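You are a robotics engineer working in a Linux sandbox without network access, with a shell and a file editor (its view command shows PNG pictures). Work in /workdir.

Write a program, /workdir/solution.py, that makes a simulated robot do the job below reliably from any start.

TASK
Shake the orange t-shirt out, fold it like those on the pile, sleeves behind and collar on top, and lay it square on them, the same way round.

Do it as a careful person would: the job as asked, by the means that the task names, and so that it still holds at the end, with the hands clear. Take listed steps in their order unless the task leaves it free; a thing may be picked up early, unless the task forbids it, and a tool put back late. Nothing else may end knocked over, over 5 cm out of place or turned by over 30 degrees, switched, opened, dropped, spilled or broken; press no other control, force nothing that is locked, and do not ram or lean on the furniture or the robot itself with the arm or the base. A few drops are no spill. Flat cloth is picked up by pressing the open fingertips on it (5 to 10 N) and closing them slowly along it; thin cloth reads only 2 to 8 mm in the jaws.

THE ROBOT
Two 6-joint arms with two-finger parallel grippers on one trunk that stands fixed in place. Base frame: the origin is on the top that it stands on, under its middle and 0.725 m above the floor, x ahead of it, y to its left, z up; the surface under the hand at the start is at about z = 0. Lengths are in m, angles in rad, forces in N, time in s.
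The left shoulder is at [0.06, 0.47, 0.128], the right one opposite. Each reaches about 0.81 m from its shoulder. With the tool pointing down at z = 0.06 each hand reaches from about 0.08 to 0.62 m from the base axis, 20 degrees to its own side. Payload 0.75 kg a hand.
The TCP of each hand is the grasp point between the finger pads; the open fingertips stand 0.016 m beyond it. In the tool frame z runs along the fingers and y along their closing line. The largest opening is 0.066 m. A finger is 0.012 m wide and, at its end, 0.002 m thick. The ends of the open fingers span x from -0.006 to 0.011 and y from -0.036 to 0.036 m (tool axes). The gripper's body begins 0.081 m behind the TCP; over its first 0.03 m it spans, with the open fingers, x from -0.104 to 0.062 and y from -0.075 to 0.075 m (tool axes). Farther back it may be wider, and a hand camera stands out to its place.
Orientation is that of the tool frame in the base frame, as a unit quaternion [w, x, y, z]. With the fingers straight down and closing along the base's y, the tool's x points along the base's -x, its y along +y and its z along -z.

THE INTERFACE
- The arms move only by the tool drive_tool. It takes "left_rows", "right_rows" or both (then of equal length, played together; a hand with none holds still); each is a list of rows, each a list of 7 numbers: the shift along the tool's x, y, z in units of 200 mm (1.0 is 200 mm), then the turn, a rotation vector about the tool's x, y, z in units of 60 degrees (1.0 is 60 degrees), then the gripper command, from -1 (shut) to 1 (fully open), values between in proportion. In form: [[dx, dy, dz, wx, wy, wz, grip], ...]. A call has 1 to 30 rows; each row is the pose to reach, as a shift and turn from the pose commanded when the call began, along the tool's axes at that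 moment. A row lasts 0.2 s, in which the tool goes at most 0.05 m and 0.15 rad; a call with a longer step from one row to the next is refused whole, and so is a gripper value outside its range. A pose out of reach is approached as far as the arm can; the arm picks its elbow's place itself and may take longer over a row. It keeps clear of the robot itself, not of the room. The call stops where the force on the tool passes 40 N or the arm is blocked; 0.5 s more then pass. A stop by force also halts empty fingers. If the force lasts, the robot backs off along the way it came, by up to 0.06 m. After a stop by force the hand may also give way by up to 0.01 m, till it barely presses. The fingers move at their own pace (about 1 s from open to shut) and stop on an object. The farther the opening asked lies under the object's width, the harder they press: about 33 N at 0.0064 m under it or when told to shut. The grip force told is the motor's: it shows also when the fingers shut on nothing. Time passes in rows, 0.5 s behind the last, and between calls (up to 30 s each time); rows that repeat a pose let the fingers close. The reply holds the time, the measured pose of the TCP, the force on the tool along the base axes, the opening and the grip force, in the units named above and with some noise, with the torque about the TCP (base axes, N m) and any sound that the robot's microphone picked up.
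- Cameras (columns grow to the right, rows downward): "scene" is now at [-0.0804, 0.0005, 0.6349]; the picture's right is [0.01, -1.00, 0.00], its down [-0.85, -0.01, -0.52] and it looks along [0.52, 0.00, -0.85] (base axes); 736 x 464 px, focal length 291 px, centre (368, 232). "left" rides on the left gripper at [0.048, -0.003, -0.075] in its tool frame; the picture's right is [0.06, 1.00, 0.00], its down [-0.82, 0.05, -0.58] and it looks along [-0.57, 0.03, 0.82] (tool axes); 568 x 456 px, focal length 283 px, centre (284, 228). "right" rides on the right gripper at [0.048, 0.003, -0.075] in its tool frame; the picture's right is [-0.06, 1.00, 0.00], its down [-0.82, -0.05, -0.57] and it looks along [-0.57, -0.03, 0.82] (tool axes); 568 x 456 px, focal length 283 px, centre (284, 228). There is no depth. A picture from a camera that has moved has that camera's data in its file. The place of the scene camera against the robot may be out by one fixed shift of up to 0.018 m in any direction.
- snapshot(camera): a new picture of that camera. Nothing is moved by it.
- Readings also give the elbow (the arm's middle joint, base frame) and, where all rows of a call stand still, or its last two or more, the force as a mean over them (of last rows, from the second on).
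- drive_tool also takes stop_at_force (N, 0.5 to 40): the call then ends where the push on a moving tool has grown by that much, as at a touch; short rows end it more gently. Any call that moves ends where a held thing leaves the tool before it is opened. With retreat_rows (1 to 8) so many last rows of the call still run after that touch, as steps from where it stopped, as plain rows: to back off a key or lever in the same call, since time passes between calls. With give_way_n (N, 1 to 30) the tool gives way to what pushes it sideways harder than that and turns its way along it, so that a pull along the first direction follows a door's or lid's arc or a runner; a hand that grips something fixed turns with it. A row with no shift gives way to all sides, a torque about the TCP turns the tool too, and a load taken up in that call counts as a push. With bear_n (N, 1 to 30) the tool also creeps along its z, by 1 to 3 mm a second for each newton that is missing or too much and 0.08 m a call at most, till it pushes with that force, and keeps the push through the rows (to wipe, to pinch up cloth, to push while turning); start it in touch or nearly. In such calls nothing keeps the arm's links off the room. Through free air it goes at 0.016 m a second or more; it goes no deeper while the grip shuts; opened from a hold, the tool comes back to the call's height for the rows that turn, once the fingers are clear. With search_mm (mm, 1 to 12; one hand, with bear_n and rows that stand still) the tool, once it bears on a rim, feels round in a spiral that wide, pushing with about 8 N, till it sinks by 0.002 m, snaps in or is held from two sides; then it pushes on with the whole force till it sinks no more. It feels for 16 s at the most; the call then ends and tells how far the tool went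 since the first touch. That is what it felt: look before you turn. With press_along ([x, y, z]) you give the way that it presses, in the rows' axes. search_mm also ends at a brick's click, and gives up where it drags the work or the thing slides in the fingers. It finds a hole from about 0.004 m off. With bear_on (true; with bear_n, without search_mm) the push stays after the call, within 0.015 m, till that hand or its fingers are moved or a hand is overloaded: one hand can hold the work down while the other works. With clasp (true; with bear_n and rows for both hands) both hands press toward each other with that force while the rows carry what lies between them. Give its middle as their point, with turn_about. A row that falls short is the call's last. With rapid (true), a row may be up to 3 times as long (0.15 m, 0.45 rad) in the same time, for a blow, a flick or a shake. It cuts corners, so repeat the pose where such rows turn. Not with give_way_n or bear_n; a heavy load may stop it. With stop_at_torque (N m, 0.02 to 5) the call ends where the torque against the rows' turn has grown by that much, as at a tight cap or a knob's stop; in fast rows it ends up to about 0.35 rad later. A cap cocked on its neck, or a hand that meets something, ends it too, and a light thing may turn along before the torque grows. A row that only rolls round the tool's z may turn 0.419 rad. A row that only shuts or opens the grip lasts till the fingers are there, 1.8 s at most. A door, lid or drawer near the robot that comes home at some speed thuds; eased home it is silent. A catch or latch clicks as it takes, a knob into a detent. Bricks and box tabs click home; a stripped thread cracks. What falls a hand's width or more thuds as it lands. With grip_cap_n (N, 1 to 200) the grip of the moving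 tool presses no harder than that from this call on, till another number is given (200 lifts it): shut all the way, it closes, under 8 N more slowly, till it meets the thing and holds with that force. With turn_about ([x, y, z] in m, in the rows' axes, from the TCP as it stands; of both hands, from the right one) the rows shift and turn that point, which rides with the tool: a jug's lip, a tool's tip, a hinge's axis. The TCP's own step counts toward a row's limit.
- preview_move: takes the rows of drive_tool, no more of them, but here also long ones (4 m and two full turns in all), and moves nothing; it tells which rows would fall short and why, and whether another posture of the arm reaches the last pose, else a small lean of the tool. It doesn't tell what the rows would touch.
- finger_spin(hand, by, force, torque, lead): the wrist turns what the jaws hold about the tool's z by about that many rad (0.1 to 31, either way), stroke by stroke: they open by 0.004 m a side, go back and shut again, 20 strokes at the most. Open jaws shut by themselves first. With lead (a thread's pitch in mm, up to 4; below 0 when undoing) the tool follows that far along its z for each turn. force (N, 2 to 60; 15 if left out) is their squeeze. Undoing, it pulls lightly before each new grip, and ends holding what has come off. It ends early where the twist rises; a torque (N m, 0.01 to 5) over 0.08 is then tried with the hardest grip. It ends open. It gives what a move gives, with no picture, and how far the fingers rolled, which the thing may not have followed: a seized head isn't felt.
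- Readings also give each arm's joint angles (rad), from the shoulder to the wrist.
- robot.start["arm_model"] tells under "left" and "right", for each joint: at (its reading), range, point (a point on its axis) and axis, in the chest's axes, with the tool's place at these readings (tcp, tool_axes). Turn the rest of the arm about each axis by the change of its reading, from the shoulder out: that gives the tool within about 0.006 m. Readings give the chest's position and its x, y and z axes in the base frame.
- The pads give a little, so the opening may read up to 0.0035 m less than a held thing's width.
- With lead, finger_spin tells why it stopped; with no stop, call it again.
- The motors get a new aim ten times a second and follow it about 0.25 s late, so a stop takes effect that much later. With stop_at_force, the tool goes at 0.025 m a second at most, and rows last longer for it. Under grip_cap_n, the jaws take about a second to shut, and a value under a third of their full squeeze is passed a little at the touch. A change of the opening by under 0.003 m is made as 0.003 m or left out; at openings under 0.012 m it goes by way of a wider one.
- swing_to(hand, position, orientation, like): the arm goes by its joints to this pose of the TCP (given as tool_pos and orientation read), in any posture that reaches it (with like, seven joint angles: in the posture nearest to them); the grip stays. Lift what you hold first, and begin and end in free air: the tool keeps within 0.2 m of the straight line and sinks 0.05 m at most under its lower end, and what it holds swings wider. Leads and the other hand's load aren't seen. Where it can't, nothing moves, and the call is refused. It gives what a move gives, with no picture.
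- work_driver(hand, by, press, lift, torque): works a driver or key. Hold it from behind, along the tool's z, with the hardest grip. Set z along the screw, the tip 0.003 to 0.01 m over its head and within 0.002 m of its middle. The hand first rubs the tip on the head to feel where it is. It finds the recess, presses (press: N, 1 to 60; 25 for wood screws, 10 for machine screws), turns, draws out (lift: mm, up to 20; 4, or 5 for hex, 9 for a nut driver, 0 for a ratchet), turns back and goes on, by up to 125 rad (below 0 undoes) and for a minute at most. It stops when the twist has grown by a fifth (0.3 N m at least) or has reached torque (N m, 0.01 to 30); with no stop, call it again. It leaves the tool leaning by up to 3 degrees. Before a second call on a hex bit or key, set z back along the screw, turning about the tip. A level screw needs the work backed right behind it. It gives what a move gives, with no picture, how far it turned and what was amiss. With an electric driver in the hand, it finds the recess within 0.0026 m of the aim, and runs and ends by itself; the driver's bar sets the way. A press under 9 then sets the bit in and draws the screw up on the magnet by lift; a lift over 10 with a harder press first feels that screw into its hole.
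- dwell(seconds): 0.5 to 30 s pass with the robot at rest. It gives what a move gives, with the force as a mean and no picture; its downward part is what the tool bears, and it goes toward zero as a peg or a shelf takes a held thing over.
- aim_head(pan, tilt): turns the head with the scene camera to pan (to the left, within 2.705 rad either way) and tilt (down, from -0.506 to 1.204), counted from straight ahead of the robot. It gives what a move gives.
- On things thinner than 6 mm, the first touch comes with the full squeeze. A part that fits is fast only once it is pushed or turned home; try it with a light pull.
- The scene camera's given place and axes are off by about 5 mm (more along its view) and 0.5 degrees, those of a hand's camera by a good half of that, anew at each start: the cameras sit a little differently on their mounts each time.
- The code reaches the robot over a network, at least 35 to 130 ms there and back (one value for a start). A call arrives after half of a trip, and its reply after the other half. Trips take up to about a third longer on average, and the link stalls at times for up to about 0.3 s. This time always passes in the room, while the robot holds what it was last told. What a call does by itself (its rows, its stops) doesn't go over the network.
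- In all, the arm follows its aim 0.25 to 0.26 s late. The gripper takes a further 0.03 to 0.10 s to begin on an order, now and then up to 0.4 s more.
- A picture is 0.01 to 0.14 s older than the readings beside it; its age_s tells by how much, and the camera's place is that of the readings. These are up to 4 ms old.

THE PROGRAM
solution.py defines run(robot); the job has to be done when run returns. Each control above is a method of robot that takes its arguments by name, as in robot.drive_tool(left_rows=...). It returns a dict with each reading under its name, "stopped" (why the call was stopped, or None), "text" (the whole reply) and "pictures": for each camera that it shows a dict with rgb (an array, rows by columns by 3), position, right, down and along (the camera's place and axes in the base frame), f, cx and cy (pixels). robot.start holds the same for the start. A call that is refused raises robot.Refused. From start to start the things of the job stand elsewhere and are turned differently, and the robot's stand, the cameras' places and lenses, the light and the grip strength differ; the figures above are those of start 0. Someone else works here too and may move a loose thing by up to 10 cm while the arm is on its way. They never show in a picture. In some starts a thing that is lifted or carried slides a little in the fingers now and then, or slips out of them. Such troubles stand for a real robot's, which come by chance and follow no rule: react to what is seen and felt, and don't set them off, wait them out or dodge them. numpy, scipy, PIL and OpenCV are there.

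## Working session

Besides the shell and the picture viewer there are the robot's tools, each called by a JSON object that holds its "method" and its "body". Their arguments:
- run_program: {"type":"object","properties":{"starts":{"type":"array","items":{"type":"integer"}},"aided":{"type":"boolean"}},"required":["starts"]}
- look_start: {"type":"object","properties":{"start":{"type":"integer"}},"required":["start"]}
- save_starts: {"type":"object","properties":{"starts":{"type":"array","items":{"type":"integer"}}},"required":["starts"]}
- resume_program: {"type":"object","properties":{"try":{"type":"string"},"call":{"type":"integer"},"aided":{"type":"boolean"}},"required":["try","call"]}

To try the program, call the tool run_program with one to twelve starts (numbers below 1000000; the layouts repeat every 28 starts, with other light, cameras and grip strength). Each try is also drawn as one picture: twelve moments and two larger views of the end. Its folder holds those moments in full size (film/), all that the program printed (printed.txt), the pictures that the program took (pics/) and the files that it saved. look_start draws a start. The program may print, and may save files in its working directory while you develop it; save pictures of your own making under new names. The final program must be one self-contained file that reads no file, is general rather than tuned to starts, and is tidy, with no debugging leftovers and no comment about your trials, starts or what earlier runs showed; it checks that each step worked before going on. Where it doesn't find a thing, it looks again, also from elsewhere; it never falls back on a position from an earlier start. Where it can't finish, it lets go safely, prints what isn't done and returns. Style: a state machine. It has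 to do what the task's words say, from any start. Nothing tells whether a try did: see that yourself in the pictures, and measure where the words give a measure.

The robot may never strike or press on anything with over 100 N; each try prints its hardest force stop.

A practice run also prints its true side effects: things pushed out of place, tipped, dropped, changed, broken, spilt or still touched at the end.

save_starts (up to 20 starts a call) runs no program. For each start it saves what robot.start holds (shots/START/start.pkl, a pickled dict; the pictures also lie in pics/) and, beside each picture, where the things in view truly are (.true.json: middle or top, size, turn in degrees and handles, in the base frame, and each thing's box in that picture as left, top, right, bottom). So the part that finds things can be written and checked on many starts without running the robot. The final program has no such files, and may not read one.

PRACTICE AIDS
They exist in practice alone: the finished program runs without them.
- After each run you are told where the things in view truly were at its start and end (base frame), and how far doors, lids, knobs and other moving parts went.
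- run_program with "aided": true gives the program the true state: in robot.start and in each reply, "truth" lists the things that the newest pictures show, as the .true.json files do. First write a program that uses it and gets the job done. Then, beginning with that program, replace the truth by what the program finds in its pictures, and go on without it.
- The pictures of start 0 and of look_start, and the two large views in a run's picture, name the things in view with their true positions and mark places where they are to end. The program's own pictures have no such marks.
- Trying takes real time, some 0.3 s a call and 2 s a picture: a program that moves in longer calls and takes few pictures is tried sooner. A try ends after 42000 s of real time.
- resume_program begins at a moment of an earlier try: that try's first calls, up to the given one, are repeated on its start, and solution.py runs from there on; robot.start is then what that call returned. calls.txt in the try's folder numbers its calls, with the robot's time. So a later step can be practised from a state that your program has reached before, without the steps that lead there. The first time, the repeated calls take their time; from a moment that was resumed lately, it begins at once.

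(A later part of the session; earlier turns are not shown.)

View /workdir/dev/o.png

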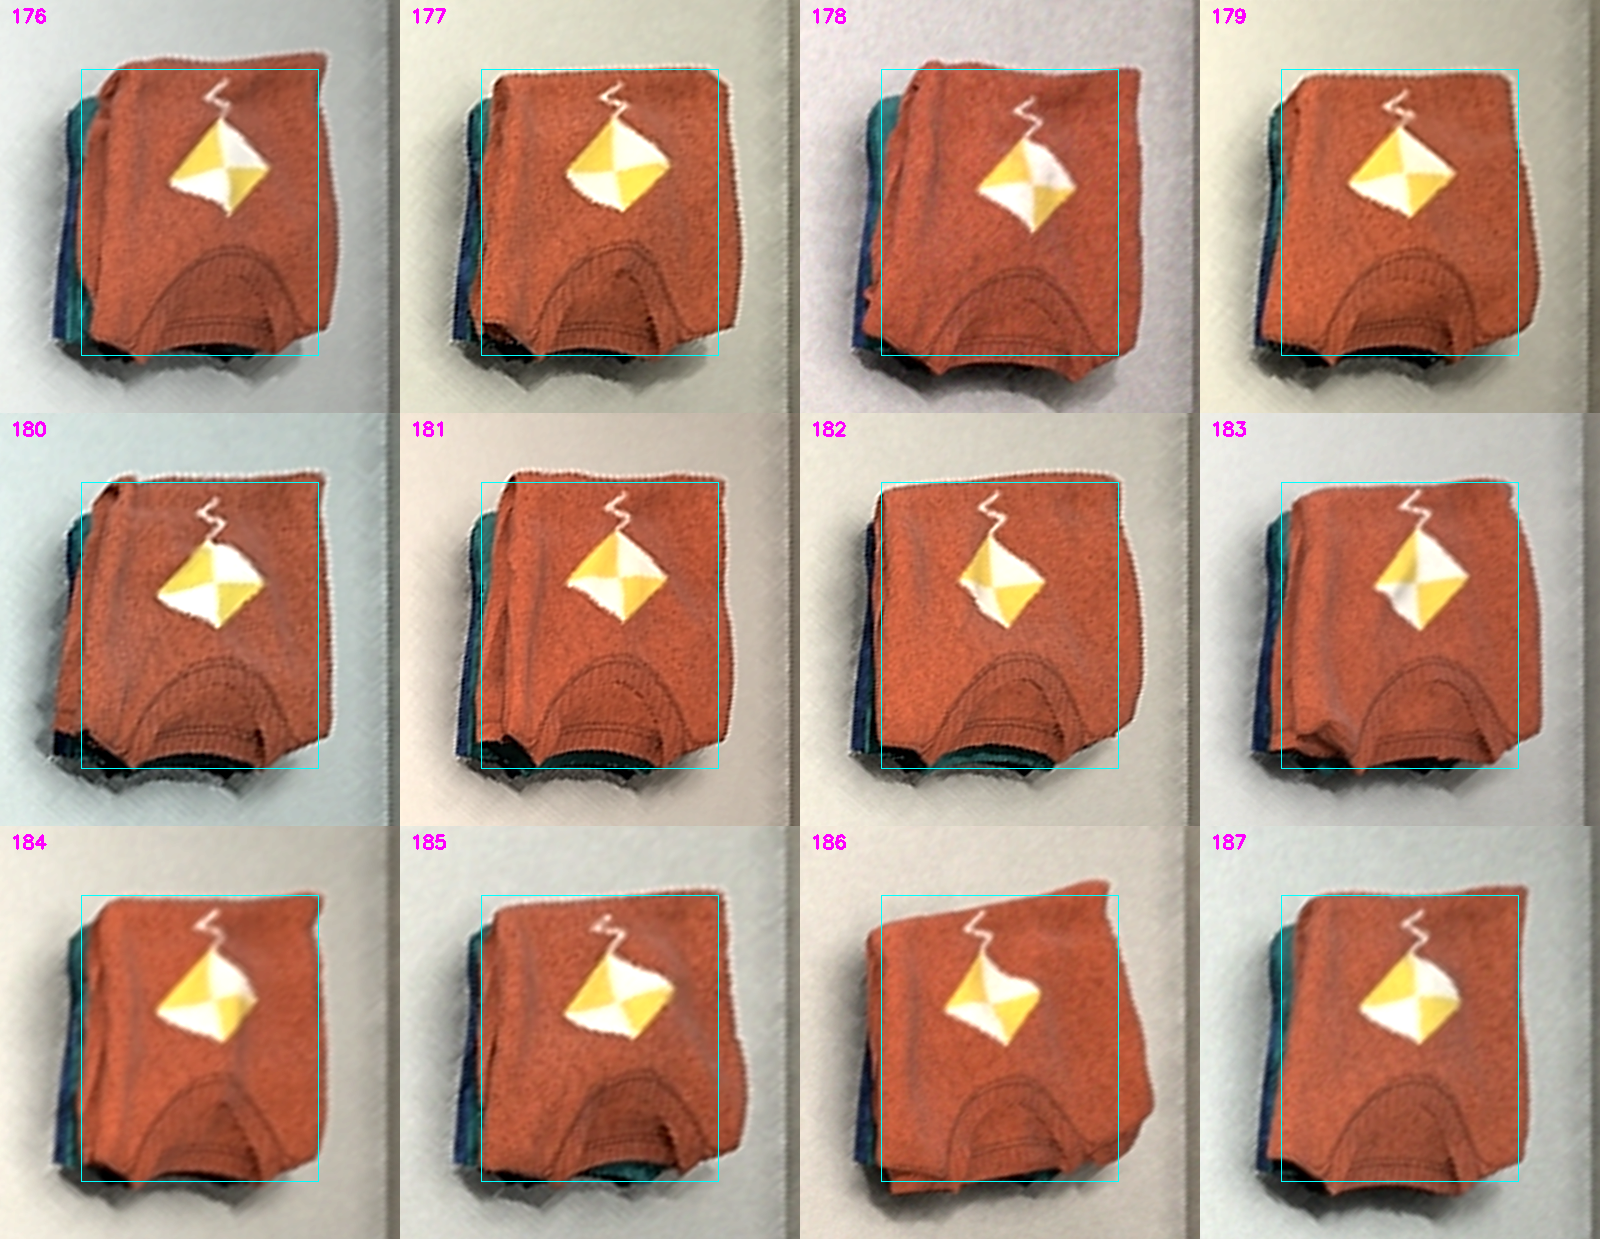

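```bash
cd /workdir; cmp solution.py dev/solution_045.py && echo same; wc -l solution.py; python3 -m py_compile solution.py && echo compiles; grep -n -E "open\(|np\.load|pickle|imread|imwrite|\.save\(|truth" solution.py; ls; ls -dt */ | head
```

```text
same
1081 solution.py
compiles
__pycache__
dev
pics
runs
shots
solution.py
start0
__pycache__/
dev/
runs/
shots/
pics/
start0/
```

```bash
cd /workdir; ls runs | tail -5; ls runs/$(ls runs | tail -1) | head -30; ls -t dev/*.png /tmp/*.png 2>/dev/null | head
```

```text
046_start183
046_start184
046_start185
046_start186
046_start187
calls.txt
film
film.png
pics
printed.txt
solution.py
tags.pkl
dev/o.png
dev/o3.png
dev/o2.png
dev/o1.png
dev/sheet1.png
dev/sheet0.png
```

```bash
cd /workdir; for d in runs/04[56]_start*; do cmp -s $d/solution.py solution.py && s=same || s=DIFF; echo "== $d $s"; tail -4 $d/printed.txt | cut -c1-220; done; ls -l dev/o*.png
```

```text
== runs/045_start176 same
The shirt is shaken out, folded and laid on the pile.
== runs/046_start176 same
The shirt is shaken out, folded and laid on the pile.
== runs/046_start177 same
drape: the shirt does not lie neatly on the pile
drape: the shirt does not lie neatly on the pile
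The shirt is shaken out, folded and laid on the pile.
== runs/046_start178 same
fold_sides: the sides are not folded evenly; once more
drape: the shirt does not lie neatly on the pile
take_hem: no corner of the hem lies flat
The shirt is shaken out, folded and laid on the pile.
== runs/046_start179 same
spread: stopped in row 3 (left hand): the held thing left the tool; the commanded pose is now the measured one
The shirt is shaken out, folded and laid on the pile.
== runs/046_start180 same
drape: the shirt does not lie neatly on the pile
The shirt is shaken out, folded and laid on the pile.
== runs/046_start181 same
drape: the shirt does not lie neatly on the pile
fold_sides: the sides are not folded evenly; once more
fold_sides: the sides are not folded evenly; once more
The shirt is shaken out, folded and laid on the pile.
== runs/046_start182 same
fold_sides: the sides do not fold evenly
drape: the shirt does not lie neatly on the pile
take_strip: no room for the hand
The shirt is shaken out, folded and laid on the pile.
== runs/046_start183 same
The shirt is shaken out, folded and laid on the pile.
== runs/046_start184 same
fold_sides: the sides are not folded evenly; once more
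fold_sides: the sides are not folded evenly; once more
take_strip: the sides are not folded neatly
The shirt is shaken out, folded and laid on the pile.
== runs/046_start185 same
The shirt is shaken out, folded and laid on the pile.
== runs/046_start186 same
drape: the shirt does not lie neatly on the pile
spread: stopped in row 3 (left hand): the held thing left the tool; the commanded pose is now the measured one
drape: the shirt does not lie neatly on the pile
The shirt is shaken out, folded and laid on the pile.
== runs/046_start187 same
fold_sides: the sides are not folded evenly; once more
fold_sides: the sides are not folded evenly; once more
The shirt is shaken out, folded and laid on the pile.
-rw-r--r-- 1 agent agent 2434086 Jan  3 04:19 dev/o.png
-rw-r--r-- 1 agent agent 1488945 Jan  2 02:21 dev/o1.png
-rw-r--r-- 1 agent agent 1536762 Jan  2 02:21 dev/o2.png
-rw-r--r-- 1 agent agent 1277570 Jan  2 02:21 dev/o3.png
```

View /workdir/dev/o.png

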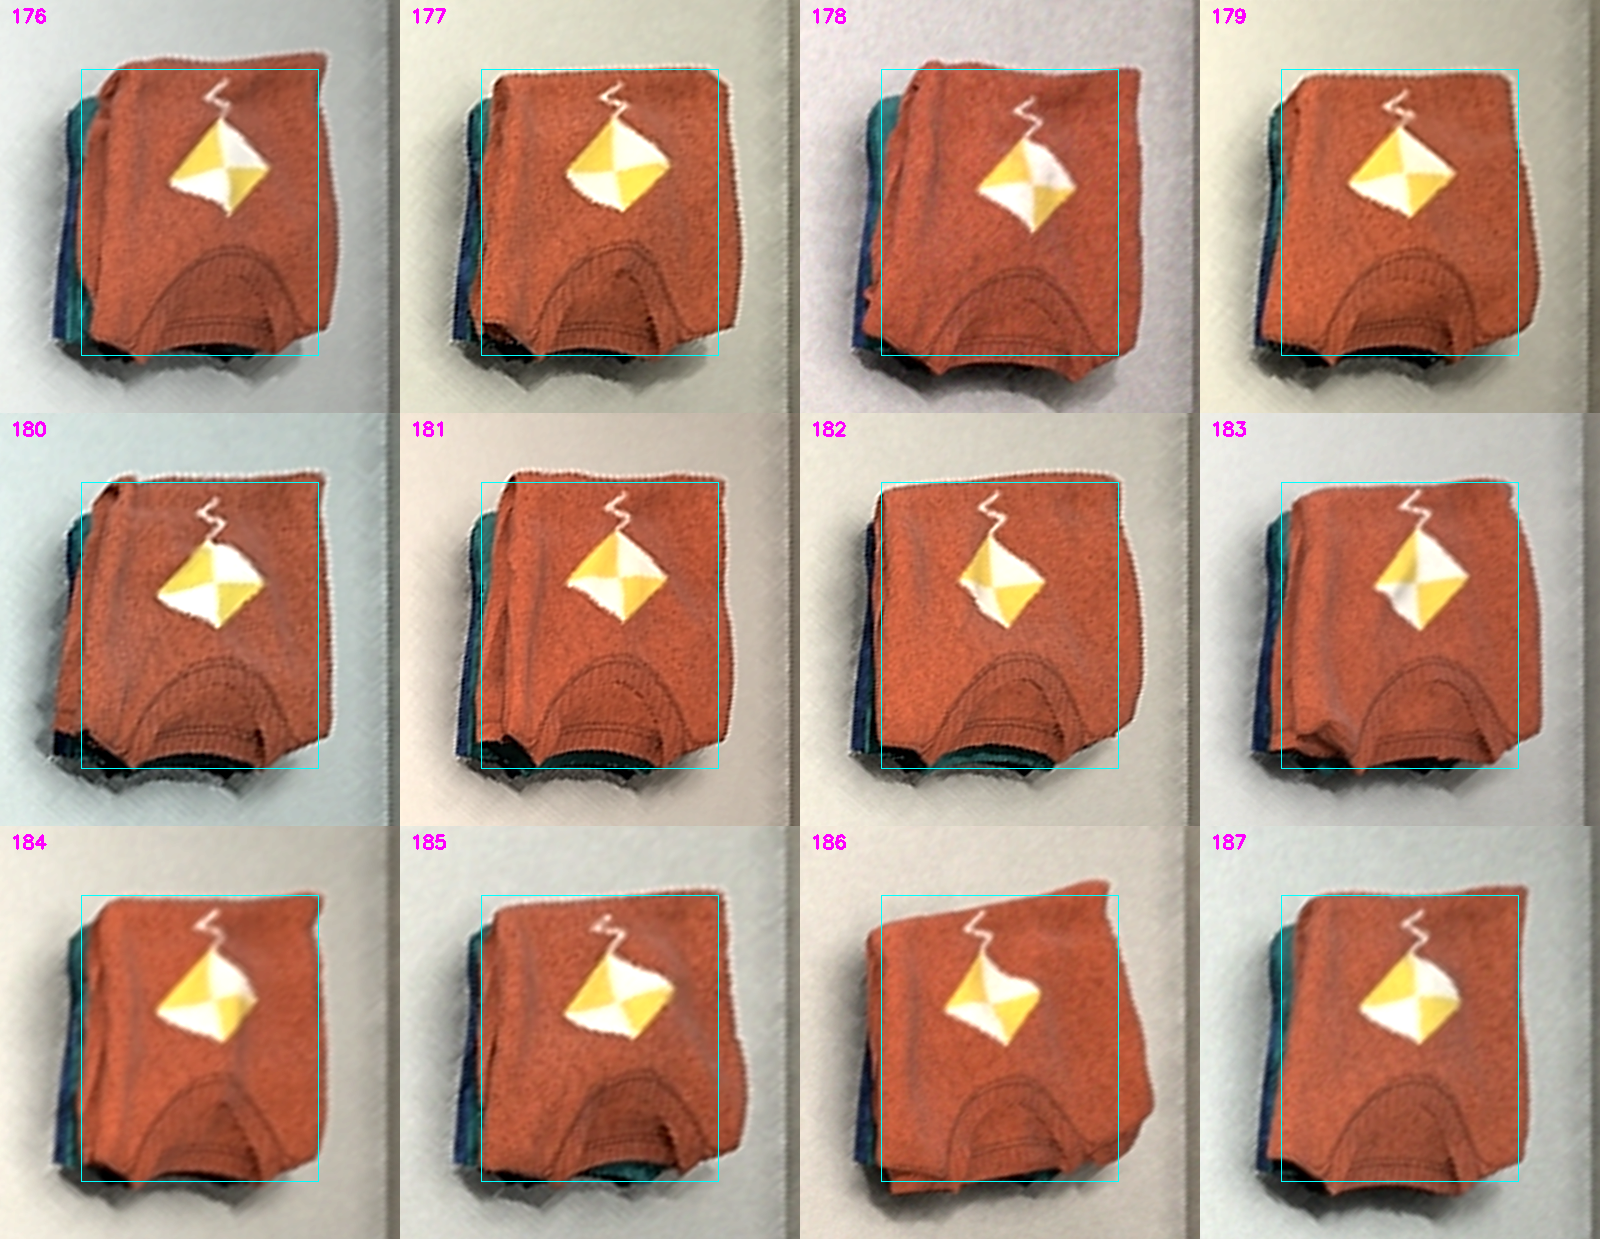

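```bash
cd /workdir; ls -ld --time-style=full-iso runs/044* runs/045* runs/046* | tail -20; for d in runs/045_start176 runs/046_start176; do echo == $d; ls -l --time-style=full-iso $d; wc -l $d/calls.txt; tail -2 $d/calls.txt | cut -c1-200; done; cmp runs/045_start176/calls.txt runs/046_start176/calls.txt && echo identical calls; for d in runs/046_start*; do echo "$d $(($(wc -l < $d/printed.txt)-1)) $(grep -c 'left the tool' $d/printed.txt)"; done
```

```text
drwxr-xr-x 4 agent agent 4096 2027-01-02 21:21:14.947300305 +0000 runs/044_start21
drwxr-xr-x 4 agent agent 4096 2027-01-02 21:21:14.963300306 +0000 runs/044_start22
drwxr-xr-x 4 agent agent 4096 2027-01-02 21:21:14.975300306 +0000 runs/044_start23
drwxr-xr-x 4 agent agent 4096 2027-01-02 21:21:14.991300307 +0000 runs/044_start24
drwxr-xr-x 4 agent agent 4096 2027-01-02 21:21:15.003300307 +0000 runs/044_start25
drwxr-xr-x 4 agent agent 4096 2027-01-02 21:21:15.011300307 +0000 runs/044_start26
drwxr-xr-x 4 agent agent 4096 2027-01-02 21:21:15.019300308 +0000 runs/044_start27
drwxr-xr-x 4 agent agent 4096 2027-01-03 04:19:08.088216708 +0000 runs/045_start176
lrwxrwxrwx 1 agent agent   26 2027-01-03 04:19:08.036216706 +0000 runs/046_start176 -> /workdir/runs/045_start176
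drwxr-xr-x 4 agent agent 4096 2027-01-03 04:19:08.091867307 +0000 runs/046_start177
drwxr-xr-x 4 agent agent 4096 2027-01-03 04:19:08.092300307 +0000 runs/046_start178
drwxr-xr-x 4 agent agent 4096 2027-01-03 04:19:08.093411307 +0000 runs/046_start179
drwxr-xr-x 4 agent agent 4096 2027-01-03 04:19:08.093960497 +0000 runs/046_start180
drwxr-xr-x 4 agent agent 4096 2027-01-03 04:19:08.094219257 +0000 runs/046_start181
drwxr-xr-x 4 agent agent 4096 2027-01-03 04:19:08.094782397 +0000 runs/046_start182
drwxr-xr-x 4 agent agent 4096 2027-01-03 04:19:08.095598397 +0000 runs/046_start183
drwxr-xr-x 4 agent agent 4096 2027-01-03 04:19:08.095812397 +0000 runs/046_start184
drwxr-xr-x 4 agent agent 4096 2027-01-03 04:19:08.096057977 +0000 runs/046_start185
drwxr-xr-x 4 agent agent 4096 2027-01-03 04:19:08.096216708 +0000 runs/046_start186
drwxr-xr-x 4 agent agent 4096 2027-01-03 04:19:08.097527557 +0000 runs/046_start187
== runs/045_start176
total 1296
-rw-r--r-- 1 agent agent    1872 1970-01-01 00:00:00.000000000 +0000 calls.txt
drwxr-xr-x 2 agent agent    4096 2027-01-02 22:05:19.715396969 +0000 film
-rw-r--r-- 1 agent agent 1247906 1970-01-01 00:00:00.000000000 +0000 film.png
drwxr-xr-x 2 agent agent    4096 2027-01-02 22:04:54.083725871 +0000 pics
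-rw-r--r-- 1 agent agent      54 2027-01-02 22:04:54.351396042 +0000 printed.txt
-rw-r--r-- 1 agent agent   54906 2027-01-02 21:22:38.048053950 +0000 solution.py
-rw-r--r-- 1 agent agent    1246 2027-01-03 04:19:08.091867307 +0000 tags.pkl
90 runs/045_start176/calls.txt
89 169.3 s drive_tool
90 169.4 s snapshot
== runs/046_start176
lrwxrwxrwx 1 agent agent 26 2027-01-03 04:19:08.036216706 +0000 runs/046_start176 -> /workdir/runs/045_start176
90 runs/046_start176/calls.txt
89 169.3 s drive_tool
90 169.4 s snapshot
identical calls
runs/046_start176 0 0
runs/046_start177 2 0
runs/046_start178 20 0
runs/046_start179 1 1
runs/046_start180 1 0
runs/046_start181 10 0
runs/046_start182 10 0
runs/046_start183 0 0
runs/046_start184 5 0
runs/046_start185 0 0
runs/046_start186 8 1
runs/046_start187 2 0
```

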